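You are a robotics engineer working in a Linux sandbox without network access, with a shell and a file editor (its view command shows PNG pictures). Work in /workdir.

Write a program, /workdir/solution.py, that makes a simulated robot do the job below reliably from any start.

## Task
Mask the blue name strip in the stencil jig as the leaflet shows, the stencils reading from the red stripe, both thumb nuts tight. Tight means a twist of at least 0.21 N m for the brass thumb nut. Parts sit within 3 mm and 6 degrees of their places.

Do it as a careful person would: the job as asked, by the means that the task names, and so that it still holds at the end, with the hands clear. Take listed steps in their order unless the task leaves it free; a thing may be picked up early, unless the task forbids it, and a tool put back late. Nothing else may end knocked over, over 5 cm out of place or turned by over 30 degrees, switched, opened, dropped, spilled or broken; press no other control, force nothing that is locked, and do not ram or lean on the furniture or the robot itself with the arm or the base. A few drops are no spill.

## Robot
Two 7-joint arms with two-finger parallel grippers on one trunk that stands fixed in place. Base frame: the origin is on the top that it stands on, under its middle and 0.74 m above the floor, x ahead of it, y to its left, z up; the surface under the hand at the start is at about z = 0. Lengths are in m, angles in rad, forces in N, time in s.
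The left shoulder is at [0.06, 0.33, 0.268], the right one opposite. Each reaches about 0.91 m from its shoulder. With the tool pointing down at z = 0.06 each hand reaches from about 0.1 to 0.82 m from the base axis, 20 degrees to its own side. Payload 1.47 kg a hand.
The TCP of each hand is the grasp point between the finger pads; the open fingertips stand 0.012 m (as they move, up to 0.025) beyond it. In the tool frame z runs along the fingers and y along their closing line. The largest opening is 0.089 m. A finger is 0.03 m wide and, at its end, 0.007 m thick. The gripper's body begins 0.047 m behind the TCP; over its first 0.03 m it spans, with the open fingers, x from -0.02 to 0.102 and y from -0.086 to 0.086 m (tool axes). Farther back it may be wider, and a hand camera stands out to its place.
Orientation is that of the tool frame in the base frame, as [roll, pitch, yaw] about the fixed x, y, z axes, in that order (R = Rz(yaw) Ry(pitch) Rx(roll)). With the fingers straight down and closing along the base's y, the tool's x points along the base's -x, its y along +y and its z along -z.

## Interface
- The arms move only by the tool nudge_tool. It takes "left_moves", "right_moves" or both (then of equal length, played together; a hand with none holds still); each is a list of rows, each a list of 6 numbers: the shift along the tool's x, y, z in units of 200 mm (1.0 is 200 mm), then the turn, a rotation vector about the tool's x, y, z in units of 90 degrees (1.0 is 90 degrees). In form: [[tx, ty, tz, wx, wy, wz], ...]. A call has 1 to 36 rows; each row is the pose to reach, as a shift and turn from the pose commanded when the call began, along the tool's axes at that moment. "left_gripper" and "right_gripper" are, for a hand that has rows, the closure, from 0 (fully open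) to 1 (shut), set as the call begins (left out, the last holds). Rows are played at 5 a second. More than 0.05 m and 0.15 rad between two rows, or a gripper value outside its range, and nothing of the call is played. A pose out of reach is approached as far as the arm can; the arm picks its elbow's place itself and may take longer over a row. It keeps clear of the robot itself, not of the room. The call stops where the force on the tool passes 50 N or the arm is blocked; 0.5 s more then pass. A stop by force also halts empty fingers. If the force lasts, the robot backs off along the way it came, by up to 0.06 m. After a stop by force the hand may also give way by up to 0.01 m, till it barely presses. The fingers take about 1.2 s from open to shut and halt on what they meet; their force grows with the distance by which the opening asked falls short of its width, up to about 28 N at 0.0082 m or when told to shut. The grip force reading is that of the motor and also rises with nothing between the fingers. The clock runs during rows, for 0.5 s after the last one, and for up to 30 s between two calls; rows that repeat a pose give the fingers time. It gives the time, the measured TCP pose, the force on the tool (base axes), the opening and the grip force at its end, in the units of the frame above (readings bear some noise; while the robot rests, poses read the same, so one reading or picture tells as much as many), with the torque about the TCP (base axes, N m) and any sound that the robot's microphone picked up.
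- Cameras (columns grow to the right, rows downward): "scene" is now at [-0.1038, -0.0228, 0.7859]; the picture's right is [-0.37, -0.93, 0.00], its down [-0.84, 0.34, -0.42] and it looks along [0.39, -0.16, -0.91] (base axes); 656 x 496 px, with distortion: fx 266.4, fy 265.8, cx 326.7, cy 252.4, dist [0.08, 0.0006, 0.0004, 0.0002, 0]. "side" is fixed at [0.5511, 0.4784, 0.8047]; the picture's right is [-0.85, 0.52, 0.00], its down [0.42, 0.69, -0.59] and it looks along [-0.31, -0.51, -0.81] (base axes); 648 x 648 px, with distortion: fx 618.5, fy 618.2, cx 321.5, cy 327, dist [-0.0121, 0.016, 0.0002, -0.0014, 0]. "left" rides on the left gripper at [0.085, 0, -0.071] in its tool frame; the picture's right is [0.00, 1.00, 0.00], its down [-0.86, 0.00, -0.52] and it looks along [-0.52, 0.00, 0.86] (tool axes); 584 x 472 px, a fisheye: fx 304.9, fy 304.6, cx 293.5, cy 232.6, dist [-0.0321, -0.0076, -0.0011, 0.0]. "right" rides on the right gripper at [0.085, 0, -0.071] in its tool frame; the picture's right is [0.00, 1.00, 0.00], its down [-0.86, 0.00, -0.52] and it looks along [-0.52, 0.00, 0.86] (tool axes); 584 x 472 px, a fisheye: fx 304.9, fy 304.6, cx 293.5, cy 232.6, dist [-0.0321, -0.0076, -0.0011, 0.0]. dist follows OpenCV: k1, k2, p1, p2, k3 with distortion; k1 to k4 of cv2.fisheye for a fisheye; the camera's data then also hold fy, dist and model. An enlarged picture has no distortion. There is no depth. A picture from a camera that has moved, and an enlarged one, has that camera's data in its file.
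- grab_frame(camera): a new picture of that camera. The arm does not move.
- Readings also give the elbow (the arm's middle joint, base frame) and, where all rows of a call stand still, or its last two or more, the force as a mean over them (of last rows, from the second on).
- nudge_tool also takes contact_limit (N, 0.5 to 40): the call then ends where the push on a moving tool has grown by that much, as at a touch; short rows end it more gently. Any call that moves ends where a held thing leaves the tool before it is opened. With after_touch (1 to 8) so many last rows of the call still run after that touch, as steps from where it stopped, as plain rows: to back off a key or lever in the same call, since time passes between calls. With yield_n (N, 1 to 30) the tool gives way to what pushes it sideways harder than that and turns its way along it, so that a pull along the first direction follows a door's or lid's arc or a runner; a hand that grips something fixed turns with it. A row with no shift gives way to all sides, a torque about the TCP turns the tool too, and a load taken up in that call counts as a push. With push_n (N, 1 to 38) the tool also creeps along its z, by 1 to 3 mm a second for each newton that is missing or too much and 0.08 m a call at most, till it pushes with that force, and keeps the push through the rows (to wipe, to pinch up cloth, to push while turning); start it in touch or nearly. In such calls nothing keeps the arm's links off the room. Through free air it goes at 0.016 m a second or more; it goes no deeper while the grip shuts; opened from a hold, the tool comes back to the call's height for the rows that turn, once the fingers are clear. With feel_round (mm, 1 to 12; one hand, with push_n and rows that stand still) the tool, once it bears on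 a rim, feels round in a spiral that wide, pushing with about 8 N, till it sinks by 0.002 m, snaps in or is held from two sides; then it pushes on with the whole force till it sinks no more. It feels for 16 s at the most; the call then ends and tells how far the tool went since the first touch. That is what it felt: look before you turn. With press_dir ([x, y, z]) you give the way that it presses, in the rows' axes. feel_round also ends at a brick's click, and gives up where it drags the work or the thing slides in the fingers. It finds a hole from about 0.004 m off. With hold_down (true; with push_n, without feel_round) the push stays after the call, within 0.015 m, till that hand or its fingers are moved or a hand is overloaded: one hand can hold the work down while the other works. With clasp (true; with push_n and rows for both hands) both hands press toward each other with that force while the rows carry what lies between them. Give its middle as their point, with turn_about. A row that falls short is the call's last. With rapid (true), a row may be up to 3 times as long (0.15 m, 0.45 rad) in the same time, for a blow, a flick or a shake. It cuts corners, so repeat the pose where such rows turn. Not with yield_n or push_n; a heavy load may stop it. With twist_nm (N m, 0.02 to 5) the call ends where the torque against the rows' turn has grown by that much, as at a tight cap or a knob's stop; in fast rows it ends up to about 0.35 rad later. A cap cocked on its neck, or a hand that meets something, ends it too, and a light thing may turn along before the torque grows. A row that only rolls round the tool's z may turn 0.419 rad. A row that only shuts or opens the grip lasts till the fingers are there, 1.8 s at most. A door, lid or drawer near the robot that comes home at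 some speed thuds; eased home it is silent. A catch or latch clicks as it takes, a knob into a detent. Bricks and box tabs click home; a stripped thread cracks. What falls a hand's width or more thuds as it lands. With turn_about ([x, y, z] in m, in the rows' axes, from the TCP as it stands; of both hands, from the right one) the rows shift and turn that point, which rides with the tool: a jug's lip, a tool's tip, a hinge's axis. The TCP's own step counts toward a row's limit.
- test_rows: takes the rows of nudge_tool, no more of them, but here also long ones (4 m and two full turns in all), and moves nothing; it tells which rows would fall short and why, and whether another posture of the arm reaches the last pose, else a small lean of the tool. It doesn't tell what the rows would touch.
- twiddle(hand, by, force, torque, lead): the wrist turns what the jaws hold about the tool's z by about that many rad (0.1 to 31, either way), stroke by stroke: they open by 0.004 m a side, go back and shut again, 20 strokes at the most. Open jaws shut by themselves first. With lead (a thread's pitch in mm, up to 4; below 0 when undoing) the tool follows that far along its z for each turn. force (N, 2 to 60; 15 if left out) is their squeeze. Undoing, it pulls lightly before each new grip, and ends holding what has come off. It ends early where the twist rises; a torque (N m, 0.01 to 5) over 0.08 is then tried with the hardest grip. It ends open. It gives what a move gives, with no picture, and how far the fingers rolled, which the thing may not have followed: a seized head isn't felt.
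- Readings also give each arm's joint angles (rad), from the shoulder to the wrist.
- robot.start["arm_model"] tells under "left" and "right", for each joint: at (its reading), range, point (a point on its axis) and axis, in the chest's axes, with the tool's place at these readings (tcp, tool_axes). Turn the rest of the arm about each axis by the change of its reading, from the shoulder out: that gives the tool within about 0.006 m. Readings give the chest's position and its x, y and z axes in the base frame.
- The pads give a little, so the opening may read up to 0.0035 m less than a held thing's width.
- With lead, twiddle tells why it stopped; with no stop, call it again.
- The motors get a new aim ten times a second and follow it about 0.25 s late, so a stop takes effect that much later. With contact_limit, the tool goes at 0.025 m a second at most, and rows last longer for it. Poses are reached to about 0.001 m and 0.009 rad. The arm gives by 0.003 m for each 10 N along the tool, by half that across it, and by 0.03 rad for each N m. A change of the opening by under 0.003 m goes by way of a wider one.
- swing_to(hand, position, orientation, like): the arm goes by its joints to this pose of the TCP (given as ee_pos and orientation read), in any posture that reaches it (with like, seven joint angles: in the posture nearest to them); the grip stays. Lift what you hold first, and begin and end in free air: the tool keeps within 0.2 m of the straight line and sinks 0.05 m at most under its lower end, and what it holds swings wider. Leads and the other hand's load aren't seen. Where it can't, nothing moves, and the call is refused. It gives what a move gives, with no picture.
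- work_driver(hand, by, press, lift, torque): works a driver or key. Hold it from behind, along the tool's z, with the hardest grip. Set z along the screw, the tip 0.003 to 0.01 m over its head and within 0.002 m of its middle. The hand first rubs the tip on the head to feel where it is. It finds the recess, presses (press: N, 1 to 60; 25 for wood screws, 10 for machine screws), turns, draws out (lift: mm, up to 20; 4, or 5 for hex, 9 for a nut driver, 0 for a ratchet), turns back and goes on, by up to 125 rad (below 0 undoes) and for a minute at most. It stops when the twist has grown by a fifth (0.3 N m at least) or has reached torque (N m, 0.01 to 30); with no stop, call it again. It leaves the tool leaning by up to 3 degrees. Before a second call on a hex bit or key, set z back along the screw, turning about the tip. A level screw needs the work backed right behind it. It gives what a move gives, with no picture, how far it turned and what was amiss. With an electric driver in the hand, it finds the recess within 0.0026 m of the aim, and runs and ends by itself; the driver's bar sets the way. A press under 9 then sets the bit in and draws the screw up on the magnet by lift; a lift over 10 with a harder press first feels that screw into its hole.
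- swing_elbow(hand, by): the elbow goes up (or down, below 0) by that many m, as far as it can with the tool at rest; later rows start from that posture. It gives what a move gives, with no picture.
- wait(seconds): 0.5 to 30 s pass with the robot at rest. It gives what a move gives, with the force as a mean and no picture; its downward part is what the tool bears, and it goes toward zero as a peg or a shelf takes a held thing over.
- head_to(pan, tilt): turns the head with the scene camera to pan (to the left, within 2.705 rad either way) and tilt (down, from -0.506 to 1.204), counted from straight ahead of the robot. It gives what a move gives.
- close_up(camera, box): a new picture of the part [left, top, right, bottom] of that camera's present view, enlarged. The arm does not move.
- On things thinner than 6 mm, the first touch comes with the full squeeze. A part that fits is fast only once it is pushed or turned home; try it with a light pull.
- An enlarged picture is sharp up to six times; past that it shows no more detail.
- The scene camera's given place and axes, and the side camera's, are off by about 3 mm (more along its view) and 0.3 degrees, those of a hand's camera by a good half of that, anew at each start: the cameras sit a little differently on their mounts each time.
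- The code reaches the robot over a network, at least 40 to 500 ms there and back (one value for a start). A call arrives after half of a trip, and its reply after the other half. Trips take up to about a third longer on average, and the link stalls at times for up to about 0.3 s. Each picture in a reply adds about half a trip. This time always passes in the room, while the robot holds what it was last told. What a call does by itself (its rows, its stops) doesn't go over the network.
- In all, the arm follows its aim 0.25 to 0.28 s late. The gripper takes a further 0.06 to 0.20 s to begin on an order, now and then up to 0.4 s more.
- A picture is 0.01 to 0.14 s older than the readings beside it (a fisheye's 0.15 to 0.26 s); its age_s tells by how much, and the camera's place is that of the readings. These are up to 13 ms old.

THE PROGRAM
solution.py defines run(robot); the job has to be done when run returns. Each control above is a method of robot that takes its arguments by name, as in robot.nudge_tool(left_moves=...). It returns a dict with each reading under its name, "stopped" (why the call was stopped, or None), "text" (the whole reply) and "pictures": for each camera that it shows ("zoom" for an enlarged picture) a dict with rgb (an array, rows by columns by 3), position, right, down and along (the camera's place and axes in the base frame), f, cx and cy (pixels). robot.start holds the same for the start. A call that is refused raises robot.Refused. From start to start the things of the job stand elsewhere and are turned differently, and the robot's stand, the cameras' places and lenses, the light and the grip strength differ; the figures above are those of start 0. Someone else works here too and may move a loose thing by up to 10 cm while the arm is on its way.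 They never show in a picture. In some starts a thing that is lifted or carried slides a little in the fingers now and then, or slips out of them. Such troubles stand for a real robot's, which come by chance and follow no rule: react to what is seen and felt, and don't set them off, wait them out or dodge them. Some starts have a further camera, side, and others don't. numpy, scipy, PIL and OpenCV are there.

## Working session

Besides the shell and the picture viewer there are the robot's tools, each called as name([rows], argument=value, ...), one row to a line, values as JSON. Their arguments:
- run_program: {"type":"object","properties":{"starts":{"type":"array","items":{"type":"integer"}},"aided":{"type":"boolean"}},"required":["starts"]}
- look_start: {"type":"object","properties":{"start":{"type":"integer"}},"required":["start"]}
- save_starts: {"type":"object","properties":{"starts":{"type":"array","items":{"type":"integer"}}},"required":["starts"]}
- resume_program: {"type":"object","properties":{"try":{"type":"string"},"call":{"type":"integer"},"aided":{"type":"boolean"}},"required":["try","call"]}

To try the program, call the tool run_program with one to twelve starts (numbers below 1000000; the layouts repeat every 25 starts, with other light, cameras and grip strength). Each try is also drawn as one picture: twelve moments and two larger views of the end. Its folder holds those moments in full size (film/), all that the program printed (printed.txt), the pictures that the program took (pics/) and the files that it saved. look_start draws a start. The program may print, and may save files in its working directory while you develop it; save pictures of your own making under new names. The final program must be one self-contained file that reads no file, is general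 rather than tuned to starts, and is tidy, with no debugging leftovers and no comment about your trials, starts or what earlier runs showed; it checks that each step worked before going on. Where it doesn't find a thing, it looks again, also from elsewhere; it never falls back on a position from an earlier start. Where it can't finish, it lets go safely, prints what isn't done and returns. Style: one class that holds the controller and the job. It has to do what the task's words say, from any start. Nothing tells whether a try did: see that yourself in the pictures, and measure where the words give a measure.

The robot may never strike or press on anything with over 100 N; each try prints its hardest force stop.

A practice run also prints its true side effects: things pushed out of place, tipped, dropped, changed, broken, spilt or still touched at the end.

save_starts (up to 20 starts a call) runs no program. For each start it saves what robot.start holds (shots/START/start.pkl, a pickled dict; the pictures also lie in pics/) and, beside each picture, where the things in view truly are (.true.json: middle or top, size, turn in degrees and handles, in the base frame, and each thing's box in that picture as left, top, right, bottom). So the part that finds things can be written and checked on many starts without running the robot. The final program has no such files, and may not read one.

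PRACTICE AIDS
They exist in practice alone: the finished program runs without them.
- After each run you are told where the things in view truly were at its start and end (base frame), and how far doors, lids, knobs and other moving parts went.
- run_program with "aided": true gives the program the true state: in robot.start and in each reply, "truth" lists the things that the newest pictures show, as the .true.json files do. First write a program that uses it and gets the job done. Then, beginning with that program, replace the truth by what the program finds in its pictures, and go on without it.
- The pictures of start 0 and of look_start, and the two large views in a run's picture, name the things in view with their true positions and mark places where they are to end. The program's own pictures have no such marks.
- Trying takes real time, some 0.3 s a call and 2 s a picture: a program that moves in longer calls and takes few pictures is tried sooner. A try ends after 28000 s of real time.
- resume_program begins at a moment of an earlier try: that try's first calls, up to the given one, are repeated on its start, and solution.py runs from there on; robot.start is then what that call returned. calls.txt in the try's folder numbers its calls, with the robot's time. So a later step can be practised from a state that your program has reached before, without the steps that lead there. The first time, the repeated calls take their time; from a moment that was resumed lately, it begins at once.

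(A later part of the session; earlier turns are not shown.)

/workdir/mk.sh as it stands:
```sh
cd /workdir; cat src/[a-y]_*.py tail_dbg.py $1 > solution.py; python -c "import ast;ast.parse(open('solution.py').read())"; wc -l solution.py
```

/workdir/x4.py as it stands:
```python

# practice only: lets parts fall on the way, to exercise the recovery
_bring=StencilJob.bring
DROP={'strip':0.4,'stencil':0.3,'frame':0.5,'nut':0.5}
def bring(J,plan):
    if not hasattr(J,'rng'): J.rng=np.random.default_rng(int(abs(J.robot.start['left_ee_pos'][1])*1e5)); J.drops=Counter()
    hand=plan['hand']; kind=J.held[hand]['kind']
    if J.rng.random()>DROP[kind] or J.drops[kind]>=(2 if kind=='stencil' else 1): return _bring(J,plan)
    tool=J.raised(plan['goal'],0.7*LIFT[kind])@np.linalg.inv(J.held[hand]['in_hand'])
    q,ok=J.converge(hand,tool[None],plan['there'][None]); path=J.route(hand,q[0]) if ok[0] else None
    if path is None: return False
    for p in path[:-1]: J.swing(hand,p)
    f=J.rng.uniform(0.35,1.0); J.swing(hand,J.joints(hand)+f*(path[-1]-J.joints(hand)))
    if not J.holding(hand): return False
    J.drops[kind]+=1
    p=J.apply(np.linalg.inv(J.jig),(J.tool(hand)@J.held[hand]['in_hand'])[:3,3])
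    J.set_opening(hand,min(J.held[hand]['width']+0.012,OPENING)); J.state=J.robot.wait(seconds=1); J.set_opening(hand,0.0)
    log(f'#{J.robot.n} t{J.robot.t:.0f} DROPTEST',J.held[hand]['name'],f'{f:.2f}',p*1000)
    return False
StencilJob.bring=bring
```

run_program(starts=[200,201,202,203,204,205,206,207,208,209,210,211], aided=false)

```text
start 200: the program ran to its end; ended at 1139 s after 422 calls; force stops 0; side effects: none; picture: runs/041_start200/film.png
truly, at the start (base frame, m): blue name strip middle [0.202, -0.16, 0.019], turned -90.0 degrees; arrow stencil middle [0.319, 0.231, 0.015], turned -176.0 degrees; one stencil middle [0.434, 0.219, 0.015], turned 106.0 degrees; zero stencil middle [0.405, 0.108, 0.019], turned 36.0 degrees; zero stencil middle [0.182, 0.087, 0.019], turned -117.0 degrees; letter stencil middle [0.108, 0.22, 0.01], turned 41.0 degrees; star stencil middle [0.423, -0.128, 0.019], turned -71.0 degrees; black clamp frame middle [0.262, -0.531, 0.019], turned -168.0 degrees; brass thumb nut middle [0.319, -0.36, 0.018], turned 97.0 degrees; brass thumb nut middle [0.076, -0.158, 0.009], turned -121.0 degrees; stencil leaflet middle [0.586, -0.16, 0.142], turned -90.0 degrees; stencil work board middle [0.422, -0.16, 0.009], turned -90.0 degrees; stencil jig middle [0.322, -0.16, 0.036], turned -90.0 degrees
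truly, at the end (base frame, m): blue name strip middle [0.321, -0.159, 0.031], turned -90.0 degrees; arrow stencil middle [0.32, -0.059, 0.033], turned -90.0 degrees; one stencil middle [0.321, -0.1, 0.033], turned -90.0 degrees; zero stencil middle [0.321, -0.139, 0.033], turned -90.0 degrees; zero stencil middle [0.321, -0.179, 0.033], turned -90.0 degrees; letter stencil middle [0.321, -0.219, 0.033], turned -90.0 degrees; star stencil middle [0.321, -0.26, 0.033], turned -90.0 degrees; black clamp frame middle [0.321, -0.159, 0.048], turned -90.0 degrees; brass thumb nut middle [0.322, -0.306, 0.062], turned -4.0 degrees; brass thumb nut middle [0.322, -0.014, 0.062], turned -155.0 degrees

start 201: the program ran to its end; ended at 900 s after 364 calls; force stops 0; side effects: none; picture: runs/041_start201/film.png
truly, at the start (base frame, m): blue name strip middle [0.219, -0.001, 0.019], turned -109.0 degrees; arrow stencil middle [0.315, 0.374, 0.015], turned 62.0 degrees; one stencil middle [0.2, 0.212, 0.015], turned 111.0 degrees; zero stencil middle [0.19, 0.306, 0.015], turned -77.0 degrees; zero stencil middle [0.288, 0.219, 0.019], turned 104.0 degrees; letter stencil middle [0.483, 0.256, 0.019], turned 110.0 degrees; star stencil middle [0.463, 0.345, 0.019], turned 152.0 degrees; black clamp frame middle [0.389, -0.38, 0.021], turned -174.0 degrees; brass thumb nut middle [0.425, -0.271, 0.018], turned 125.0 degrees; brass thumb nut middle [0.267, -0.192, 0.018], turned -3.0 degrees; stencil jig middle [0.372, -0.01, 0.036], turned -90.0 degrees; stencil work board middle [0.472, -0.01, 0.009], turned -90.0 degrees; stencil leaflet middle [0.636, -0.01, 0.142], turned -90.0 degrees
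truly, at the end (base frame, m): blue name strip middle [0.372, -0.01, 0.031], turned -90.0 degrees; arrow stencil middle [0.371, 0.09, 0.033], turned -90.0 degrees; one stencil middle [0.371, 0.05, 0.033], turned -90.0 degrees; zero stencil middle [0.372, -0.029, 0.033], turned -90.0 degrees; zero stencil middle [0.372, 0.011, 0.033], turned 90.0 degrees; letter stencil middle [0.372, -0.069, 0.033], turned -90.0 degrees; star stencil middle [0.372, -0.109, 0.033], turned -90.0 degrees; black clamp frame middle [0.372, -0.01, 0.048], turned -90.0 degrees; brass thumb nut middle [0.372, 0.136, 0.062], turned 117.0 degrees; brass thumb nut middle [0.372, -0.156, 0.062], turned -35.0 degrees

start 202: the program ran to its end; ended at 1004 s after 391 calls; force stops 0; side effects: none; picture: runs/041_start202/film.png
truly, at the start (base frame, m): blue name strip middle [0.124, -0.079, 0.01], turned -88.0 degrees; arrow stencil middle [0.481, -0.168, 0.019], turned -67.0 degrees; one stencil middle [0.195, 0.209, 0.015], turned 12.0 degrees; zero stencil middle [0.487, 0.084, 0.019], turned 122.0 degrees; zero stencil middle [0.477, 0.274, 0.015], turned 118.0 degrees; letter stencil middle [0.105, 0.1, 0.01], turned -15.0 degrees; star stencil middle [0.37, 0.275, 0.015], turned -58.0 degrees; black clamp frame middle [0.393, -0.52, 0.015], turned 144.0 degrees; brass thumb nut middle [0.467, -0.306, 0.018], turned -111.0 degrees; brass thumb nut middle [0.153, -0.249, 0.009], turned -176.0 degrees; stencil jig middle [0.372, -0.11, 0.036], turned -90.0 degrees; stencil work board middle [0.472, -0.11, 0.009], turned -90.0 degrees; stencil leaflet middle [0.636, -0.11, 0.142], turned -90.0 degrees
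truly, at the end (base frame, m): blue name strip middle [0.371, -0.109, 0.031], turned -90.0 degrees; arrow stencil middle [0.371, -0.01, 0.033], turned -90.0 degrees; one stencil middle [0.371, -0.05, 0.033], turned -90.0 degrees; zero stencil middle [0.371, -0.09, 0.033], turned -90.0 degrees; zero stencil middle [0.371, -0.13, 0.033], turned -90.0 degrees; letter stencil middle [0.371, -0.17, 0.033], turned -90.0 degrees; star stencil middle [0.371, -0.209, 0.033], turned -90.0 degrees; black clamp frame middle [0.372, -0.109, 0.048], turned -90.0 degrees; brass thumb nut middle [0.372, 0.037, 0.062], turned -70.0 degrees; brass thumb nut middle [0.372, -0.255, 0.062], turned 82.0 degrees

start 203: the program ran to its end; ended at 972 s after 403 calls; force stops 0; side effects: none; picture: runs/041_start203/film.png
truly, at the start (base frame, m): blue name strip middle [0.252, -0.01, 0.019], turned -90.0 degrees; arrow stencil middle [0.478, 0.327, 0.019], turned 48.0 degrees; one stencil middle [0.528, 0.248, 0.019], turned -39.0 degrees; zero stencil middle [0.092, 0.161, 0.01], turned 7.0 degrees; zero stencil middle [0.127, 0.011, 0.01], turned 78.0 degrees; letter stencil middle [0.34, 0.35, 0.015], turned 160.0 degrees; star stencil middle [0.247, 0.251, 0.019], turned -5.0 degrees; black clamp frame middle [0.401, -0.412, 0.013], turned -77.0 degrees; brass thumb nut middle [0.166, -0.138, 0.009], turned -154.0 degrees; brass thumb nut middle [0.17, -0.238, 0.009], turned 158.0 degrees; stencil jig middle [0.372, -0.01, 0.036], turned -90.0 degrees; stencil work board middle [0.472, -0.01, 0.009], turned -90.0 degrees; stencil leaflet middle [0.636, -0.01, 0.142], turned -90.0 degrees
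truly, at the end (base frame, m): blue name strip middle [0.373, -0.011, 0.031], turned -90.0 degrees; arrow stencil middle [0.373, 0.09, 0.033], turned -90.0 degrees; one stencil middle [0.373, 0.051, 0.033], turned -90.0 degrees; zero stencil middle [0.373, -0.029, 0.033], turned 90.0 degrees; zero stencil middle [0.373, 0.01, 0.033], turned 90.0 degrees; letter stencil middle [0.373, -0.07, 0.033], turned -90.0 degrees; star stencil middle [0.373, -0.109, 0.033], turned -90.0 degrees; black clamp frame middle [0.373, -0.009, 0.048], turned 90.0 degrees; brass thumb nut middle [0.372, 0.136, 0.062], turned -94.0 degrees; brass thumb nut middle [0.373, -0.156, 0.062], turned 11.0 degrees

start 204: the program ran to its end; ended at 950 s after 376 calls; force stops 0; side effects: none; picture: runs/041_start204/film.png
truly, at the start (base frame, m): blue name strip middle [0.111, -0.627, 0.016], turned 178.0 degrees; arrow stencil middle [0.025, -0.449, 0.01], turned -39.0 degrees; one stencil middle [0.178, -0.218, 0.019], turned -179.0 degrees; zero stencil middle [0.206, -0.522, 0.019], turned -176.0 degrees; zero stencil middle [0.215, -0.377, 0.019], turned -80.0 degrees; letter stencil middle [0.11, -0.476, 0.01], turned 137.0 degrees; star stencil middle [0.362, -0.266, 0.019], turned 21.0 degrees; black clamp frame middle [0.341, -0.901, 0.022], turned -179.0 degrees; brass thumb nut middle [0.417, -0.565, 0.018], turned -156.0 degrees; brass thumb nut middle [0.191, -0.795, 0.018], turned 175.0 degrees; stencil jig middle [0.322, -0.56, 0.036], turned -90.0 degrees
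truly, at the end (base frame, m): blue name strip middle [0.321, -0.56, 0.031], turned 90.0 degrees; arrow stencil middle [0.321, -0.46, 0.033], turned -90.0 degrees; one stencil middle [0.322, -0.5, 0.033], turned -90.0 degrees; zero stencil middle [0.321, -0.54, 0.033], turned 90.0 degrees; zero stencil middle [0.321, -0.58, 0.033], turned -90.0 degrees; letter stencil middle [0.321, -0.619, 0.033], turned -90.0 degrees; star stencil middle [0.322, -0.66, 0.033], turned -90.0 degrees; black clamp frame middle [0.323, -0.559, 0.048], turned 90.0 degrees; brass thumb nut middle [0.322, -0.414, 0.062], turned 173.0 degrees; brass thumb nut middle [0.321, -0.706, 0.062], turned -127.0 degrees

start 205: the program ran to its end; ended at 861 s after 340 calls; force stops 0; side effects: none; picture: runs/041_start205/film.png
truly, at the start (base frame, m): blue name strip middle [0.193, -0.182, 0.017], turned 106.0 degrees; arrow stencil middle [0.507, 0.249, 0.019], turned -60.0 degrees; one stencil middle [0.209, 0.068, 0.015], turned -79.0 degrees; zero stencil middle [0.306, 0.222, 0.019], turned -122.0 degrees; zero stencil middle [0.49, 0.009, 0.019], turned 155.0 degrees; letter stencil middle [0.402, 0.172, 0.019], turned 61.0 degrees; star stencil middle [0.183, 0.23, 0.015], turned 109.0 degrees; black clamp frame middle [0.392, -0.425, 0.022], turned 0.0 degrees; brass thumb nut middle [0.475, -0.302, 0.018], turned -158.0 degrees; brass thumb nut middle [0.446, -0.515, 0.009], turned 42.0 degrees; stencil jig middle [0.372, -0.11, 0.036], turned -90.0 degrees; stencil work board middle [0.472, -0.11, 0.009], turned -90.0 degrees; stencil leaflet middle [0.636, -0.11, 0.142], turned -90.0 degrees
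truly, at the end (base frame, m): blue name strip middle [0.372, -0.109, 0.031], turned 90.0 degrees; arrow stencil middle [0.371, -0.009, 0.033], turned -90.0 degrees; one stencil middle [0.371, -0.05, 0.033], turned -90.0 degrees; zero stencil middle [0.372, -0.129, 0.033], turned -90.0 degrees; zero stencil middle [0.371, -0.089, 0.033], turned 90.0 degrees; letter stencil middle [0.372, -0.169, 0.033], turned -90.0 degrees; star stencil middle [0.372, -0.21, 0.033], turned -90.0 degrees; black clamp frame middle [0.372, -0.11, 0.048], turned 90.0 degrees; brass thumb nut middle [0.372, 0.037, 0.062], turned 174.0 degrees; brass thumb nut middle [0.372, -0.255, 0.062], turned 20.0 degrees

start 206: the program ran to its end; ended at 997 s after 395 calls; force stops 0; side effects: none; picture: runs/041_start206/film.png
truly, at the start (base frame, m): blue name strip middle [0.156, 0.009, 0.018], turned 125.0 degrees; arrow stencil middle [0.083, 0.184, 0.01], turned 94.0 degrees; one stencil middle [0.372, 0.247, 0.019], turned 17.0 degrees; zero stencil middle [0.414, 0.361, 0.01], turned -113.0 degrees; zero stencil middle [0.211, 0.272, 0.019], turned -128.0 degrees; letter stencil middle [0.447, 0.19, 0.019], turned 107.0 degrees; star stencil middle [0.285, 0.349, 0.01], turned -100.0 degrees; black clamp frame middle [0.296, -0.453, 0.013], turned 85.0 degrees; brass thumb nut middle [0.405, -0.397, 0.018], turned -35.0 degrees; brass thumb nut middle [0.141, -0.148, 0.015], turned -85.0 degrees; stencil leaflet middle [0.586, -0.06, 0.142], turned -90.0 degrees; stencil work board middle [0.422, -0.06, 0.009], turned -90.0 degrees; stencil jig middle [0.322, -0.06, 0.036], turned -90.0 degrees
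truly, at the end (base frame, m): blue name strip middle [0.322, -0.059, 0.031], turned -90.0 degrees; arrow stencil middle [0.321, 0.041, 0.033], turned -90.0 degrees; one stencil middle [0.322, 0.0, 0.033], turned -90.0 degrees; zero stencil middle [0.321, -0.04, 0.033], turned 90.0 degrees; zero stencil middle [0.321, -0.08, 0.033], turned -90.0 degrees; letter stencil middle [0.321, -0.12, 0.033], turned -90.0 degrees; star stencil middle [0.323, -0.16, 0.033], turned -90.0 degrees; black clamp frame middle [0.321, -0.06, 0.048], turned -90.0 degrees; brass thumb nut middle [0.322, 0.086, 0.062], turned 27.0 degrees; brass thumb nut middle [0.322, -0.206, 0.062], turned -35.0 degrees

start 207: the program ran to its end; ended at 924 s after 363 calls; force stops 0; side effects: none; picture: runs/041_start207/film.png
truly, at the start (base frame, m): blue name strip middle [0.252, -0.11, 0.019], turned -90.0 degrees; arrow stencil middle [0.531, 0.252, 0.019], turned 86.0 degrees; one stencil middle [0.197, 0.166, 0.015], turned 143.0 degrees; zero stencil middle [0.452, 0.253, 0.015], turned -4.0 degrees; zero stencil middle [0.468, 0.044, 0.019], turned 171.0 degrees; letter stencil middle [0.462, 0.17, 0.019], turned -14.0 degrees; star stencil middle [0.366, 0.275, 0.015], turned 120.0 degrees; black clamp frame middle [0.239, -0.433, 0.02], turned -1.0 degrees; brass thumb nut middle [0.135, -0.198, 0.009], turned -113.0 degrees; brass thumb nut middle [0.477, -0.03, 0.018], turned 16.0 degrees; stencil jig middle [0.372, -0.11, 0.036], turned -90.0 degrees; stencil work board middle [0.472, -0.11, 0.009], turned -90.0 degrees; stencil leaflet middle [0.636, -0.11, 0.142], turned -90.0 degrees
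truly, at the end (base frame, m): blue name strip middle [0.372, -0.11, 0.031], turned -90.0 degrees; arrow stencil middle [0.372, -0.01, 0.033], turned -90.0 degrees; one stencil middle [0.372, -0.05, 0.033], turned -90.0 degrees; zero stencil middle [0.371, -0.09, 0.033], turned -90.0 degrees; zero stencil middle [0.372, -0.13, 0.033], turned 90.0 degrees; letter stencil middle [0.372, -0.17, 0.033], turned -90.0 degrees; star stencil middle [0.372, -0.209, 0.033], turned -90.0 degrees; black clamp frame middle [0.372, -0.11, 0.048], turned 90.0 degrees; brass thumb nut middle [0.373, -0.256, 0.062], turned -65.0 degrees; brass thumb nut middle [0.373, 0.036, 0.062], turned -3.0 degrees

start 208: the program ran to its end; ended at 938 s after 345 calls; force stops 0; side effects: none; picture: runs/041_start208/film.png
truly, at the start (base frame, m): blue name strip middle [0.188, -0.101, 0.016], turned 70.0 degrees; arrow stencil middle [0.469, 0.02, 0.019], turned -23.0 degrees; one stencil middle [0.406, 0.334, 0.01], turned -13.0 degrees; zero stencil middle [0.317, 0.316, 0.01], turned 119.0 degrees; zero stencil middle [0.136, 0.097, 0.01], turned 31.0 degrees; letter stencil middle [0.547, 0.153, 0.019], turned -117.0 degrees; star stencil middle [0.466, 0.192, 0.019], turned -95.0 degrees; black clamp frame middle [0.409, -0.507, 0.013], turned -108.0 degrees; brass thumb nut middle [0.258, -0.265, 0.018], turned 142.0 degrees; brass thumb nut middle [0.463, -0.113, 0.018], turned -108.0 degrees; stencil jig middle [0.372, -0.11, 0.036], turned -90.0 degrees; stencil work board middle [0.472, -0.11, 0.009], turned -90.0 degrees; stencil leaflet middle [0.636, -0.11, 0.142], turned -90.0 degrees
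truly, at the end (base frame, m): blue name strip middle [0.373, -0.11, 0.031], turned 90.0 degrees; arrow stencil middle [0.372, -0.009, 0.033], turned -90.0 degrees; one stencil middle [0.373, -0.05, 0.033], turned -90.0 degrees; zero stencil middle [0.373, -0.089, 0.033], turned 90.0 degrees; zero stencil middle [0.373, -0.129, 0.033], turned 90.0 degrees; letter stencil middle [0.373, -0.17, 0.033], turned -90.0 degrees; star stencil middle [0.373, -0.209, 0.033], turned -90.0 degrees; black clamp frame middle [0.373, -0.111, 0.048], turned 90.0 degrees; brass thumb nut middle [0.373, -0.256, 0.062], turned 114.0 degrees; brass thumb nut middle [0.373, 0.036, 0.062], turned -64.0 degrees

start 209: the program ran to its end; ended at 869 s after 347 calls; force stops 0; side effects: none; picture: runs/041_start209/film.png
truly, at the start (base frame, m): blue name strip middle [0.202, 0.04, 0.019], turned -90.0 degrees; arrow stencil middle [0.35, 0.273, 0.019], turned -131.0 degrees; one stencil middle [0.445, 0.429, 0.017], turned 89.0 degrees; zero stencil middle [0.141, 0.206, 0.015], turned -38.0 degrees; zero stencil middle [0.357, 0.369, 0.019], turned -87.0 degrees; letter stencil middle [0.469, 0.312, 0.019], turned 108.0 degrees; star stencil middle [0.342, 0.459, 0.01], turned -89.0 degrees; black clamp frame middle [0.342, -0.275, 0.022], turned 0.0 degrees; brass thumb nut middle [0.455, -0.073, 0.018], turned -91.0 degrees; brass thumb nut middle [0.087, -0.052, 0.009], turned 167.0 degrees; stencil leaflet middle [0.586, 0.04, 0.142], turned -90.0 degrees; stencil jig middle [0.322, 0.04, 0.036], turned -90.0 degrees; stencil work board middle [0.422, 0.04, 0.009], turned -90.0 degrees
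truly, at the end (base frame, m): blue name strip middle [0.322, 0.041, 0.031], turned -90.0 degrees; arrow stencil middle [0.323, 0.141, 0.033], turned -90.0 degrees; one stencil middle [0.323, 0.1, 0.033], turned -90.0 degrees; zero stencil middle [0.323, 0.021, 0.033], turned 90.0 degrees; zero stencil middle [0.322, 0.06, 0.033], turned -90.0 degrees; letter stencil middle [0.323, -0.02, 0.033], turned -90.0 degrees; star stencil middle [0.322, -0.059, 0.033], turned -90.0 degrees; black clamp frame middle [0.322, 0.041, 0.048], turned -90.0 degrees; brass thumb nut middle [0.322, 0.186, 0.062], turned -125.0 degrees; brass thumb nut middle [0.322, -0.106, 0.062], turned 116.0 degrees

start 210: the program ran to its end; ended at 834 s after 332 calls; force stops 0; side effects: none; picture: runs/041_start210/film.png
truly, at the start (base frame, m): blue name strip middle [0.268, -0.013, 0.019], turned 93.0 degrees; arrow stencil middle [0.332, 0.371, 0.015], turned 67.0 degrees; one stencil middle [0.177, -0.063, 0.01], turned 138.0 degrees; zero stencil middle [0.355, 0.221, 0.019], turned -58.0 degrees; zero stencil middle [0.544, 0.27, 0.019], turned -34.0 degrees; letter stencil middle [0.473, 0.188, 0.019], turned -54.0 degrees; star stencil middle [0.27, 0.267, 0.019], turned 179.0 degrees; black clamp frame middle [0.392, -0.325, 0.022], turned 0.0 degrees; brass thumb nut middle [0.362, -0.244, 0.018], turned 97.0 degrees; brass thumb nut middle [0.502, -0.154, 0.018], turned 113.0 degrees; stencil jig middle [0.372, -0.01, 0.036], turned -90.0 degrees; stencil work board middle [0.472, -0.01, 0.009], turned -90.0 degrees; stencil leaflet middle [0.636, -0.01, 0.142], turned -90.0 degrees
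truly, at the end (base frame, m): blue name strip middle [0.371, -0.01, 0.031], turned 90.0 degrees; arrow stencil middle [0.371, 0.09, 0.033], turned -90.0 degrees; one stencil middle [0.371, 0.05, 0.033], turned -90.0 degrees; zero stencil middle [0.371, 0.01, 0.033], turned -90.0 degrees; zero stencil middle [0.372, -0.03, 0.033], turned 90.0 degrees; letter stencil middle [0.372, -0.069, 0.033], turned -90.0 degrees; star stencil middle [0.371, -0.109, 0.033], turned -90.0 degrees; black clamp frame middle [0.371, -0.009, 0.048], turned 90.0 degrees; brass thumb nut middle [0.372, -0.156, 0.062], turned 56.0 degrees; brass thumb nut middle [0.372, 0.136, 0.062], turned 70.0 degrees

start 211: the program ran to its end; ended at 836 s after 354 calls; force stops 0; side effects: none; picture: runs/041_start211/film.png
truly, at the start (base frame, m): blue name strip middle [0.252, -0.01, 0.019], turned -90.0 degrees; arrow stencil middle [0.19, 0.041, 0.014], turned 179.0 degrees; one stencil middle [0.489, 0.292, 0.019], turned -64.0 degrees; zero stencil middle [0.082, 0.089, 0.01], turned -62.0 degrees; zero stencil middle [0.351, 0.383, 0.015], turned 151.0 degrees; letter stencil middle [0.484, 0.038, 0.019], turned -122.0 degrees; star stencil middle [0.266, 0.37, 0.015], turned -76.0 degrees; black clamp frame middle [0.335, -0.336, 0.02], turned 168.0 degrees; brass thumb nut middle [0.24, -0.183, 0.018], turned -25.0 degrees; brass thumb nut middle [0.126, -0.096, 0.009], turned -21.0 degrees; stencil leaflet middle [0.636, -0.01, 0.142], turned -90.0 degrees; stencil work board middle [0.472, -0.01, 0.009], turned -90.0 degrees; stencil jig middle [0.372, -0.01, 0.036], turned -90.0 degrees
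truly, at the end (base frame, m): blue name strip middle [0.372, -0.01, 0.031], turned -90.0 degrees; arrow stencil middle [0.372, 0.091, 0.033], turned -90.0 degrees; one stencil middle [0.372, 0.051, 0.033], turned -90.0 degrees; zero stencil middle [0.372, -0.029, 0.033], turned -90.0 degrees; zero stencil middle [0.373, 0.01, 0.033], turned 90.0 degrees; letter stencil middle [0.373, -0.069, 0.033], turned -90.0 degrees; star stencil middle [0.373, -0.109, 0.033], turned -90.0 degrees; black clamp frame middle [0.373, -0.01, 0.048], turned 90.0 degrees; brass thumb nut middle [0.372, -0.155, 0.062], turned -66.0 degrees; brass thumb nut middle [0.372, 0.137, 0.062], turned 56.0 degrees
```

```bash
cd /workdir && cp solution.py final_041.py && for d in runs/041_start*; do echo "$d: $(cat $d/printed.txt | tr '\n' '|' | cut -c1-200)"; done
```

```text
runs/041_start200: 
runs/041_start201: 
runs/041_start202: 
runs/041_start203: 
runs/041_start204: 
runs/041_start205: 
runs/041_start206: 
runs/041_start207: 
runs/041_start208: 
runs/041_start209: 
runs/041_start210: 
runs/041_start211: 
```

View /workdir/runs/041_start206/film.png

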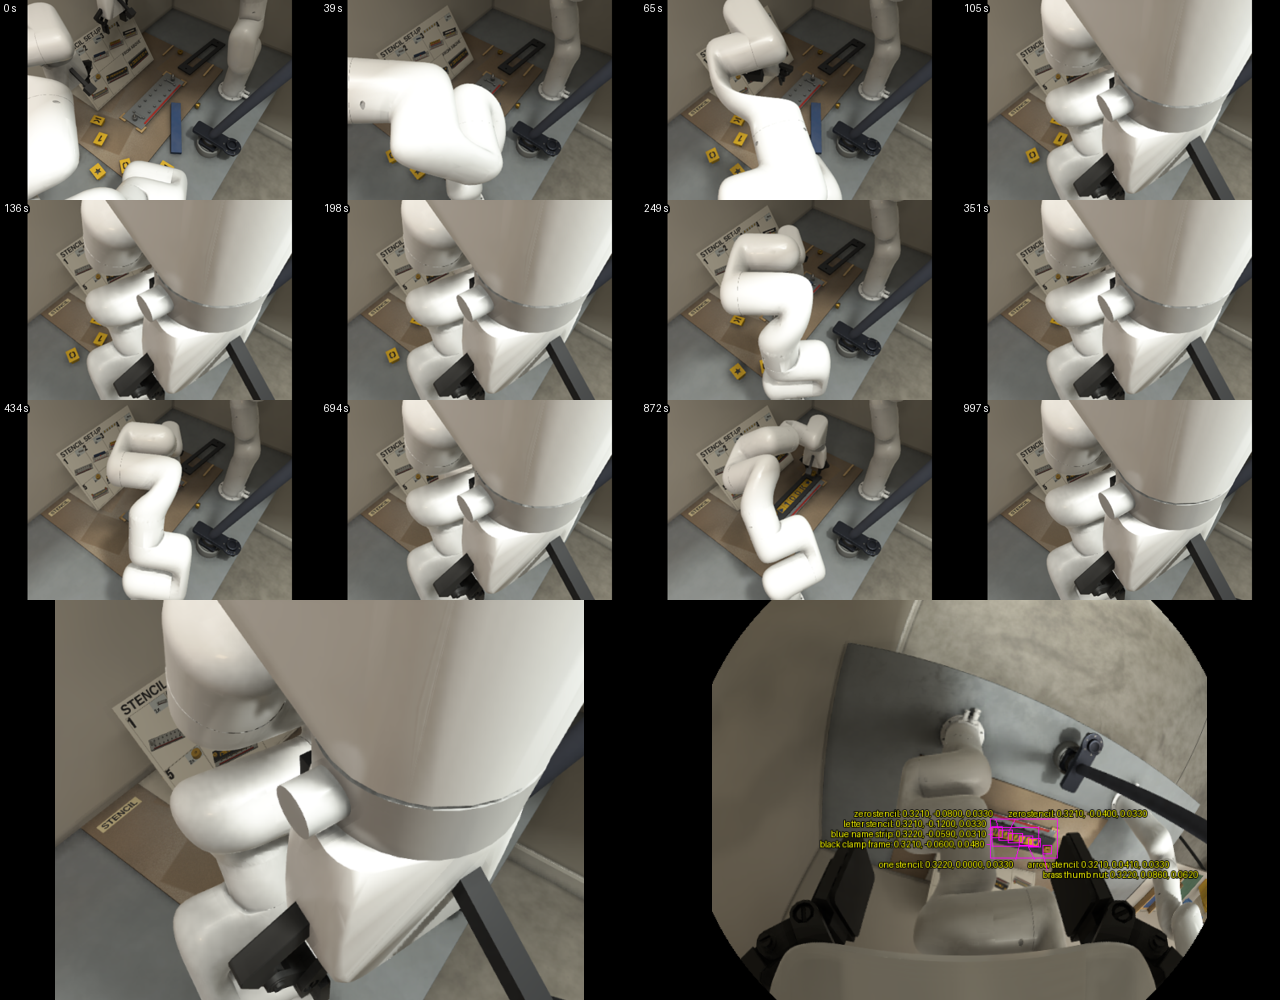

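```bash
cd /workdir && sh mk.sh x4.py
```

```text
1685 solution.py
```

run_program(starts=[312,313,314,315,316,317,318,319,320,321,322,323], aided=true)

```text
start 312: the program ran to its end; ended at 1089 s after 480 calls; force stops 0; side effects: none; picture: runs/042_start312/film.png
truly, at the start (base frame, m): blue name strip middle [0.233, 0.117, 0.019], turned -74.0 degrees; arrow stencil middle [0.226, 0.458, 0.01], turned 22.0 degrees; one stencil middle [0.487, 0.404, 0.015], turned 0.0 degrees; zero stencil middle [0.41, 0.328, 0.019], turned -45.0 degrees; zero stencil middle [0.217, 0.328, 0.019], turned 144.0 degrees; letter stencil middle [0.412, 0.427, 0.015], turned 106.0 degrees; star stencil middle [0.335, 0.426, 0.015], turned -169.0 degrees; black clamp frame middle [0.353, -0.337, 0.016], turned -14.0 degrees; brass thumb nut middle [0.486, -0.074, 0.018], turned 42.0 degrees; brass thumb nut middle [0.265, -0.052, 0.018], turned -47.0 degrees; stencil jig middle [0.372, 0.04, 0.036], turned -90.0 degrees; stencil leaflet middle [0.636, 0.04, 0.142], turned -90.0 degrees; stencil work board middle [0.472, 0.04, 0.009], turned -90.0 degrees
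truly, at the end (base frame, m): blue name strip middle [0.372, 0.04, 0.031], turned -90.0 degrees; arrow stencil middle [0.371, 0.14, 0.033], turned -90.0 degrees; one stencil middle [0.372, 0.1, 0.033], turned -90.0 degrees; zero stencil middle [0.372, 0.06, 0.033], turned -90.0 degrees; zero stencil middle [0.372, 0.02, 0.033], turned -90.0 degrees; letter stencil middle [0.373, -0.021, 0.033], turned -90.0 degrees; star stencil middle [0.373, -0.06, 0.033], turned -90.0 degrees; black clamp frame middle [0.373, 0.04, 0.048], turned 90.0 degrees; brass thumb nut middle [0.373, 0.186, 0.062], turned 54.0 degrees; brass thumb nut middle [0.372, -0.106, 0.062], turned -38.0 degrees
seated 10 t 1089 calls 480

start 313: the program ran to its end; ended at 1276 s after 683 calls; force stops 0; side effects: none; picture: runs/042_start313/film.png
truly, at the start (base frame, m): blue name strip middle [0.168, -0.026, 0.019], turned -118.0 degrees; arrow stencil middle [0.044, 0.213, 0.01], turned 175.0 degrees; one stencil middle [0.428, 0.221, 0.019], turned 101.0 degrees; zero stencil middle [0.325, 0.301, 0.019], turned -80.0 degrees; zero stencil middle [0.283, 0.211, 0.019], turned 57.0 degrees; letter stencil middle [0.175, 0.147, 0.019], turned -4.0 degrees; star stencil middle [0.431, 0.097, 0.019], turned 12.0 degrees; black clamp frame middle [0.338, -0.451, 0.016], turned -12.0 degrees; brass thumb nut middle [0.457, -0.292, 0.018], turned -67.0 degrees; brass thumb nut middle [0.141, -0.27, 0.015], turned -85.0 degrees; stencil leaflet middle [0.586, -0.06, 0.142], turned -90.0 degrees; stencil jig middle [0.322, -0.06, 0.036], turned -90.0 degrees; stencil work board middle [0.422, -0.06, 0.009], turned -90.0 degrees
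truly, at the end (base frame, m): blue name strip middle [0.322, -0.06, 0.031], turned -90.0 degrees; arrow stencil middle [0.321, 0.04, 0.033], turned -90.0 degrees; one stencil middle [0.321, 0.0, 0.033], turned -90.0 degrees; zero stencil middle [0.321, -0.08, 0.033], turned -90.0 degrees; zero stencil middle [0.321, -0.04, 0.033], turned 90.0 degrees; letter stencil middle [0.321, -0.12, 0.033], turned -90.0 degrees; star stencil middle [0.323, -0.16, 0.033], turned -90.0 degrees; black clamp frame middle [0.321, -0.061, 0.048], turned 90.0 degrees; brass thumb nut middle [0.322, 0.086, 0.062], turned -6.0 degrees; brass thumb nut middle [0.103, -0.269, 0.009], turned -119.0 degrees
Not done: the nut is not in its place.
seated 9 t 1276 calls 683

start 314: the program ran to its end; ended at 1051 s after 480 calls; force stops 0; side effects: none; picture: runs/042_start314/film.png
truly, at the start (base frame, m): blue name strip middle [0.216, -0.086, 0.019], turned 95.0 degrees; arrow stencil middle [0.144, 0.201, 0.01], turned -127.0 degrees; one stencil middle [0.197, 0.108, 0.015], turned -78.0 degrees; zero stencil middle [0.536, 0.166, 0.019], turned -44.0 degrees; zero stencil middle [0.356, 0.214, 0.019], turned -131.0 degrees; letter stencil middle [0.403, 0.337, 0.01], turned 39.0 degrees; star stencil middle [0.436, 0.161, 0.019], turned -107.0 degrees; black clamp frame middle [0.417, -0.46, 0.019], turned 25.0 degrees; brass thumb nut middle [0.221, -0.304, 0.018], turned -13.0 degrees; brass thumb nut middle [0.484, -0.148, 0.018], turned -123.0 degrees; stencil jig middle [0.372, -0.11, 0.036], turned -90.0 degrees; stencil leaflet middle [0.636, -0.11, 0.142], turned -90.0 degrees; stencil work board middle [0.472, -0.11, 0.009], turned -90.0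 degrees
truly, at the end (base frame, m): blue name strip middle [0.372, -0.109, 0.031], turned 90.0 degrees; arrow stencil middle [0.373, -0.009, 0.033], turned -90.0 degrees; one stencil middle [0.372, -0.049, 0.033], turned -90.0 degrees; zero stencil middle [0.373, -0.129, 0.033], turned -90.0 degrees; zero stencil middle [0.373, -0.089, 0.033], turned -90.0 degrees; letter stencil middle [0.372, -0.169, 0.033], turned -90.0 degrees; star stencil middle [0.373, -0.21, 0.033], turned -90.0 degrees; black clamp frame middle [0.373, -0.109, 0.048], turned 90.0 degrees; brass thumb nut middle [0.372, -0.255, 0.062], turned -37.0 degrees; brass thumb nut middle [0.372, 0.037, 0.062], turned -156.0 degrees
seated 10 t 1051 calls 480

start 315: the program ran to its end; ended at 1056 s after 437 calls; force stops 0; side effects: none; picture: runs/042_start315/film.png
truly, at the start (base frame, m): blue name strip middle [0.252, -0.11, 0.019], turned -90.0 degrees; arrow stencil middle [0.377, 0.178, 0.019], turned -73.0 degrees; one stencil middle [0.486, 0.088, 0.019], turned -62.0 degrees; zero stencil middle [0.495, -0.024, 0.019], turned -178.0 degrees; zero stencil middle [0.412, 0.286, 0.015], turned -21.0 degrees; letter stencil middle [0.189, -0.009, 0.015], turned -27.0 degrees; star stencil middle [0.202, 0.222, 0.015], turned -75.0 degrees; black clamp frame middle [0.337, -0.455, 0.019], turned 8.0 degrees; brass thumb nut middle [0.36, -0.322, 0.018], turned 120.0 degrees; brass thumb nut middle [0.21, -0.279, 0.018], turned 125.0 degrees; stencil jig middle [0.372, -0.11, 0.036], turned -90.0 degrees; stencil work board middle [0.472, -0.11, 0.009], turned -90.0 degrees; stencil leaflet middle [0.636, -0.11, 0.142], turned -90.0 degrees
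truly, at the end (base frame, m): blue name strip middle [0.372, -0.11, 0.031], turned -90.0 degrees; arrow stencil middle [0.372, -0.01, 0.033], turned -90.0 degrees; one stencil middle [0.373, -0.051, 0.033], turned -90.0 degrees; zero stencil middle [0.373, -0.13, 0.033], turned -90.0 degrees; zero stencil middle [0.372, -0.09, 0.033], turned -90.0 degrees; letter stencil middle [0.373, -0.17, 0.033], turned -90.0 degrees; star stencil middle [0.372, -0.211, 0.033], turned -90.0 degrees; black clamp frame middle [0.372, -0.109, 0.048], turned -90.0 degrees; brass thumb nut middle [0.372, 0.036, 0.062], turned -125.0 degrees; brass thumb nut middle [0.371, -0.256, 0.062], turned 173.0 degrees
seated 10 t 1056 calls 437

start 316: the program ran to its end; ended at 1159 s after 514 calls; force stops 0; side effects: none; picture: runs/042_start316/film.png
truly, at the start (base frame, m): blue name strip middle [0.185, 0.054, 0.016], turned -111.0 degrees; arrow stencil middle [0.325, 0.268, 0.019], turned 85.0 degrees; one stencil middle [0.404, 0.342, 0.019], turned -62.0 degrees; zero stencil middle [0.07, 0.172, 0.01], turned 144.0 degrees; zero stencil middle [0.315, 0.336, 0.019], turned -48.0 degrees; letter stencil middle [0.47, 0.125, 0.019], turned 100.0 degrees; star stencil middle [0.531, 0.343, 0.019], turned 80.0 degrees; black clamp frame middle [0.417, -0.354, 0.022], turned -174.0 degrees; brass thumb nut middle [0.092, -0.206, 0.009], turned 27.0 degrees; brass thumb nut middle [0.284, -0.199, 0.018], turned -157.0 degrees; stencil leaflet middle [0.636, -0.01, 0.142], turned -90.0 degrees; stencil work board middle [0.472, -0.01, 0.009], turned -90.0 degrees; stencil jig middle [0.372, -0.01, 0.036], turned -90.0 degrees
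truly, at the end (base frame, m): blue name strip middle [0.373, -0.01, 0.031], turned -90.0 degrees; arrow stencil middle [0.372, 0.09, 0.033], turned -91.0 degrees; one stencil middle [0.373, 0.05, 0.033], turned -90.0 degrees; zero stencil middle [0.373, -0.03, 0.033], turned 90.0 degrees; zero stencil middle [0.373, 0.011, 0.033], turned 90.0 degrees; letter stencil middle [0.372, -0.07, 0.033], turned -90.0 degrees; star stencil middle [0.373, -0.11, 0.033], turned -90.0 degrees; black clamp frame middle [0.373, -0.01, 0.048], turned 90.0 degrees; brass thumb nut middle [0.373, -0.156, 0.062], turned -94.0 degrees; brass thumb nut middle [0.372, 0.136, 0.062], turned -94.0 degrees
seated 10 t 1159 calls 514

start 317: the program ran to its end; ended at 1289 s after 550 calls; force stops 0; side effects: none; picture: runs/042_start317/film.png
truly, at the start (base frame, m): blue name strip middle [0.23, -0.234, 0.019], turned 108.0 degrees; arrow stencil middle [0.351, 0.055, 0.015], turned -138.0 degrees; one stencil middle [0.203, 0.048, 0.015], turned -89.0 degrees; zero stencil middle [0.524, -0.054, 0.019], turned 45.0 degrees; zero stencil middle [0.045, -0.148, 0.01], turned 79.0 degrees; letter stencil middle [0.495, -0.28, 0.019], turned -21.0 degrees; star stencil middle [0.461, 0.038, 0.019], turned -104.0 degrees; black clamp frame middle [0.277, -0.617, 0.022], turned -3.0 degrees; brass thumb nut middle [0.209, -0.409, 0.018], turned 75.0 degrees; brass thumb nut middle [0.268, -0.426, 0.018], turned -64.0 degrees; stencil leaflet middle [0.636, -0.31, 0.142], turned -90.0 degrees; stencil work board middle [0.472, -0.31, 0.009], turned -90.0 degrees; stencil jig middle [0.372, -0.31, 0.036], turned -90.0 degrees
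truly, at the end (base frame, m): blue name strip middle [0.371, -0.31, 0.031], turned 90.0 degrees; arrow stencil middle [0.372, -0.21, 0.033], turned -90.0 degrees; one stencil middle [0.372, -0.25, 0.033], turned -90.0 degrees; zero stencil middle [0.372, -0.29, 0.033], turned 90.0 degrees; zero stencil middle [0.371, -0.33, 0.033], turned 90.0 degrees; letter stencil middle [0.371, -0.37, 0.033], turned -90.0 degrees; star stencil middle [0.37, -0.41, 0.033], turned -90.0 degrees; black clamp frame middle [0.372, -0.31, 0.048], turned -90.0 degrees; brass thumb nut middle [0.372, -0.456, 0.062], turned 84.0 degrees; brass thumb nut middle [0.372, -0.164, 0.062], turned -4.0 degrees
seated 10 t 1289 calls 550

start 318: the program ran to its end; ended at 2122 s after 1055 calls; force stops 0; side effects: none; picture: runs/042_start318/film.png
truly, at the start (base frame, m): blue name strip middle [0.177, 0.057, 0.016], turned -58.0 degrees; arrow stencil middle [0.477, -0.074, 0.019], turned -175.0 degrees; one stencil middle [0.216, 0.322, 0.019], turned 175.0 degrees; zero stencil middle [0.482, 0.064, 0.019], turned 152.0 degrees; zero stencil middle [0.345, 0.213, 0.019], turned -52.0 degrees; letter stencil middle [0.468, 0.375, 0.015], turned -62.0 degrees; star stencil middle [0.3, 0.32, 0.019], turned -34.0 degrees; black clamp frame middle [0.459, -0.381, 0.017], turned -164.0 degrees; brass thumb nut middle [0.132, -0.136, 0.009], turned 53.0 degrees; brass thumb nut middle [0.212, -0.192, 0.018], turned -176.0 degrees; stencil jig middle [0.372, -0.01, 0.036], turned -90.0 degrees; stencil work board middle [0.472, -0.01, 0.009], turned -90.0 degrees; stencil leaflet middle [0.636, -0.01, 0.142], turned -90.0 degrees
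truly, at the end (base frame, m): blue name strip middle [0.372, -0.01, 0.031], turned -90.0 degrees; arrow stencil middle [0.372, 0.091, 0.033], turned -90.0 degrees; one stencil middle [0.371, 0.051, 0.033], turned -90.0 degrees; zero stencil middle [0.371, -0.029, 0.033], turned 90.0 degrees; zero stencil middle [0.372, 0.011, 0.033], turned -90.0 degrees; letter stencil middle [0.371, -0.07, 0.033], turned -90.0 degrees; star stencil middle [0.372, -0.109, 0.033], turned -90.0 degrees; black clamp frame middle [0.405, -0.065, 0.049], turned -98.0 degrees; brass thumb nut middle [0.132, -0.136, 0.009], turned 53.0 degrees; brass thumb nut middle [0.212, -0.192, 0.018], turned -176.0 degrees
Not done: the frame is not in its place.
Not done: the nut is not in its place.
Not done: the nut is not in its place.
seated 7 t 2122 calls 1055

start 319: the program ran to its end; ended at 1153 s after 448 calls; force stops 0; side effects: none; picture: runs/042_start319/film.png
truly, at the start (base frame, m): blue name strip middle [0.252, -0.11, 0.019], turned -90.0 degrees; arrow stencil middle [0.516, 0.196, 0.019], turned -170.0 degrees; one stencil middle [0.186, 0.19, 0.015], turned 116.0 degrees; zero stencil middle [0.278, 0.278, 0.015], turned 55.0 degrees; zero stencil middle [0.485, 0.114, 0.019], turned -114.0 degrees; letter stencil middle [0.47, 0.032, 0.019], turned 4.0 degrees; star stencil middle [0.415, 0.25, 0.015], turned 14.0 degrees; black clamp frame middle [0.392, -0.425, 0.022], turned 0.0 degrees; brass thumb nut middle [0.238, -0.27, 0.018], turned 98.0 degrees; brass thumb nut middle [0.508, -0.202, 0.018], turned 80.0 degrees; stencil leaflet middle [0.636, -0.11, 0.142], turned -90.0 degrees; stencil work board middle [0.472, -0.11, 0.009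], turned -90.0 degrees; stencil jig middle [0.372, -0.11, 0.036], turned -90.0 degrees
truly, at the end (base frame, m): blue name strip middle [0.372, -0.109, 0.031], turned -90.0 degrees; arrow stencil middle [0.372, -0.009, 0.033], turned -90.0 degrees; one stencil middle [0.371, -0.049, 0.033], turned -90.0 degrees; zero stencil middle [0.372, -0.129, 0.033], turned -90.0 degrees; zero stencil middle [0.372, -0.089, 0.033], turned -90.0 degrees; letter stencil middle [0.372, -0.169, 0.033], turned -90.0 degrees; star stencil middle [0.372, -0.209, 0.033], turned -90.0 degrees; black clamp frame middle [0.372, -0.109, 0.048], turned 90.0 degrees; brass thumb nut middle [0.372, -0.255, 0.062], turned -126.0 degrees; brass thumb nut middle [0.372, 0.037, 0.062], turned 23.0 degrees
seated 10 t 1152 calls 448

start 320: the program ran to its end; ended at 1022 s after 455 calls; force stops 0; side effects: none; picture: runs/042_start320/film.png
truly, at the start (base frame, m): blue name strip middle [0.178, -0.093, 0.019], turned 98.0 degrees; arrow stencil middle [0.418, 0.286, 0.01], turned 28.0 degrees; one stencil middle [0.271, 0.071, 0.019], turned 3.0 degrees; zero stencil middle [0.134, 0.155, 0.014], turned 25.0 degrees; zero stencil middle [0.361, 0.072, 0.019], turned 34.0 degrees; letter stencil middle [0.482, 0.119, 0.019], turned 49.0 degrees; star stencil middle [0.353, 0.174, 0.019], turned -144.0 degrees; black clamp frame middle [0.224, -0.478, 0.022], turned -172.0 degrees; brass thumb nut middle [0.328, -0.366, 0.018], turned -16.0 degrees; brass thumb nut middle [0.424, -0.29, 0.018], turned 47.0 degrees; stencil leaflet middle [0.586, -0.16, 0.142], turned -90.0 degrees; stencil work board middle [0.422, -0.16, 0.009], turned -90.0 degrees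; stencil jig middle [0.322, -0.16, 0.036], turned -90.0 degrees
truly, at the end (base frame, m): blue name strip middle [0.322, -0.16, 0.031], turned 90.0 degrees; arrow stencil middle [0.321, -0.06, 0.033], turned -90.0 degrees; one stencil middle [0.321, -0.1, 0.033], turned -90.0 degrees; zero stencil middle [0.322, -0.18, 0.033], turned -90.0 degrees; zero stencil middle [0.322, -0.14, 0.033], turned 90.0 degrees; letter stencil middle [0.322, -0.22, 0.033], turned -90.0 degrees; star stencil middle [0.322, -0.26, 0.033], turned -90.0 degrees; black clamp frame middle [0.322, -0.16, 0.048], turned -90.0 degrees; brass thumb nut middle [0.322, -0.306, 0.062], turned -124.0 degrees; brass thumb nut middle [0.322, -0.014, 0.062], turned 88.0 degrees
seated 10 t 1022 calls 455

start 321: the program ran to its end; ended at 1101 s after 505 calls; force stops 0; side effects: none; picture: runs/042_start321/film.png
truly, at the start (base frame, m): blue name strip middle [0.197, -0.071, 0.016], turned -89.0 degrees; arrow stencil middle [0.486, -0.175, 0.019], turned 151.0 degrees; one stencil middle [0.333, 0.256, 0.019], turned -93.0 degrees; zero stencil middle [0.184, 0.27, 0.01], turned -46.0 degrees; zero stencil middle [0.073, 0.142, 0.01], turned -156.0 degrees; letter stencil middle [0.126, 0.015, 0.01], turned 78.0 degrees; star stencil middle [0.432, 0.175, 0.019], turned -24.0 degrees; black clamp frame middle [0.372, -0.455, 0.017], turned -46.0 degrees; brass thumb nut middle [0.162, -0.315, 0.009], turned -160.0 degrees; brass thumb nut middle [0.495, -0.056, 0.018], turned -42.0 degrees; stencil jig middle [0.372, -0.11, 0.036], turned -90.0 degrees; stencil work board middle [0.472, -0.11, 0.009], turned -90.0 degrees; stencil leaflet middle [0.636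, -0.11, 0.142], turned -90.0 degrees
truly, at the end (base frame, m): blue name strip middle [0.373, -0.11, 0.031], turned -90.0 degrees; arrow stencil middle [0.373, -0.01, 0.033], turned -90.0 degrees; one stencil middle [0.373, -0.05, 0.033], turned -90.0 degrees; zero stencil middle [0.373, -0.13, 0.033], turned 90.0 degrees; zero stencil middle [0.374, -0.089, 0.033], turned 90.0 degrees; letter stencil middle [0.374, -0.17, 0.033], turned -90.0 degrees; star stencil middle [0.373, -0.21, 0.033], turned -90.0 degrees; black clamp frame middle [0.373, -0.11, 0.048], turned 90.0 degrees; brass thumb nut middle [0.373, -0.256, 0.062], turned 55.0 degrees; brass thumb nut middle [0.372, 0.036, 0.062], turned -4.0 degrees
seated 10 t 1101 calls 505

start 322: the program ran to its end; ended at 989 s after 372 calls; force stops 0; side effects: none; picture: runs/042_start322/film.png
truly, at the start (base frame, m): blue name strip middle [0.229, -0.024, 0.019], turned -88.0 degrees; arrow stencil middle [0.206, 0.219, 0.015], turned -88.0 degrees; one stencil middle [0.216, 0.332, 0.015], turned -59.0 degrees; zero stencil middle [0.21, 0.151, 0.015], turned 92.0 degrees; zero stencil middle [0.434, 0.329, 0.019], turned 12.0 degrees; letter stencil middle [0.348, 0.341, 0.019], turned 156.0 degrees; star stencil middle [0.384, 0.43, 0.01], turned -103.0 degrees; black clamp frame middle [0.331, -0.322, 0.02], turned 179.0 degrees; brass thumb nut middle [0.137, -0.01, 0.009], turned 113.0 degrees; brass thumb nut middle [0.477, -0.177, 0.018], turned -116.0 degrees; stencil leaflet middle [0.636, -0.01, 0.142], turned -90.0 degrees; stencil work board middle [0.472, -0.01, 0.009], turned -90.0 degrees; stencil jig middle [0.372, -0.01, 0.036], turned -90.0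 degrees
truly, at the end (base frame, m): blue name strip middle [0.372, -0.01, 0.031], turned -90.0 degrees; arrow stencil middle [0.372, 0.09, 0.033], turned -90.0 degrees; one stencil middle [0.372, 0.05, 0.033], turned -90.0 degrees; zero stencil middle [0.372, 0.01, 0.033], turned 90.0 degrees; zero stencil middle [0.373, -0.03, 0.033], turned -90.0 degrees; letter stencil middle [0.372, -0.069, 0.033], turned -90.0 degrees; star stencil middle [0.372, -0.109, 0.033], turned -90.0 degrees; black clamp frame middle [0.371, -0.01, 0.048], turned -90.0 degrees; brass thumb nut middle [0.372, -0.156, 0.062], turned 82.0 degrees; brass thumb nut middle [0.372, 0.136, 0.062], turned -127.0 degrees
seated 10 t 988 calls 372

start 323: the program ran to its end; ended at 1262 s after 540 calls; force stops 0; side effects: none; picture: runs/042_start323/film.png
truly, at the start (base frame, m): blue name strip middle [0.234, -0.01, 0.019], turned -114.0 degrees; arrow stencil middle [0.181, 0.213, 0.015], turned 60.0 degrees; one stencil middle [0.397, 0.299, 0.019], turned -170.0 degrees; zero stencil middle [0.391, 0.415, 0.01], turned -99.0 degrees; zero stencil middle [0.215, 0.302, 0.015], turned 90.0 degrees; letter stencil middle [0.488, 0.203, 0.019], turned -173.0 degrees; star stencil middle [0.475, 0.099, 0.019], turned 144.0 degrees; black clamp frame middle [0.313, -0.331, 0.02], turned 174.0 degrees; brass thumb nut middle [0.33, -0.231, 0.018], turned -68.0 degrees; brass thumb nut middle [0.122, -0.11, 0.009], turned 2.0 degrees; stencil leaflet middle [0.636, -0.01, 0.142], turned -90.0 degrees; stencil jig middle [0.372, -0.01, 0.036], turned -90.0 degrees; stencil work board middle [0.472, -0.01, 0.009], turned -90.0 degrees
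truly, at the end (base frame, m): blue name strip middle [0.371, -0.01, 0.031], turned -90.0 degrees; arrow stencil middle [0.37, 0.091, 0.033], turned -90.0 degrees; one stencil middle [0.37, 0.051, 0.033], turned -90.0 degrees; zero stencil middle [0.371, 0.011, 0.033], turned 90.0 degrees; zero stencil middle [0.371, -0.029, 0.033], turned 90.0 degrees; letter stencil middle [0.371, -0.069, 0.033], turned -90.0 degrees; star stencil middle [0.372, -0.109, 0.033], turned -90.0 degrees; black clamp frame middle [0.371, -0.009, 0.048], turned 90.0 degrees; brass thumb nut middle [0.371, 0.137, 0.062], turned -98.0 degrees; brass thumb nut middle [0.372, -0.155, 0.062], turned -33.0 degrees
seated 10 t 1262 calls 540
```

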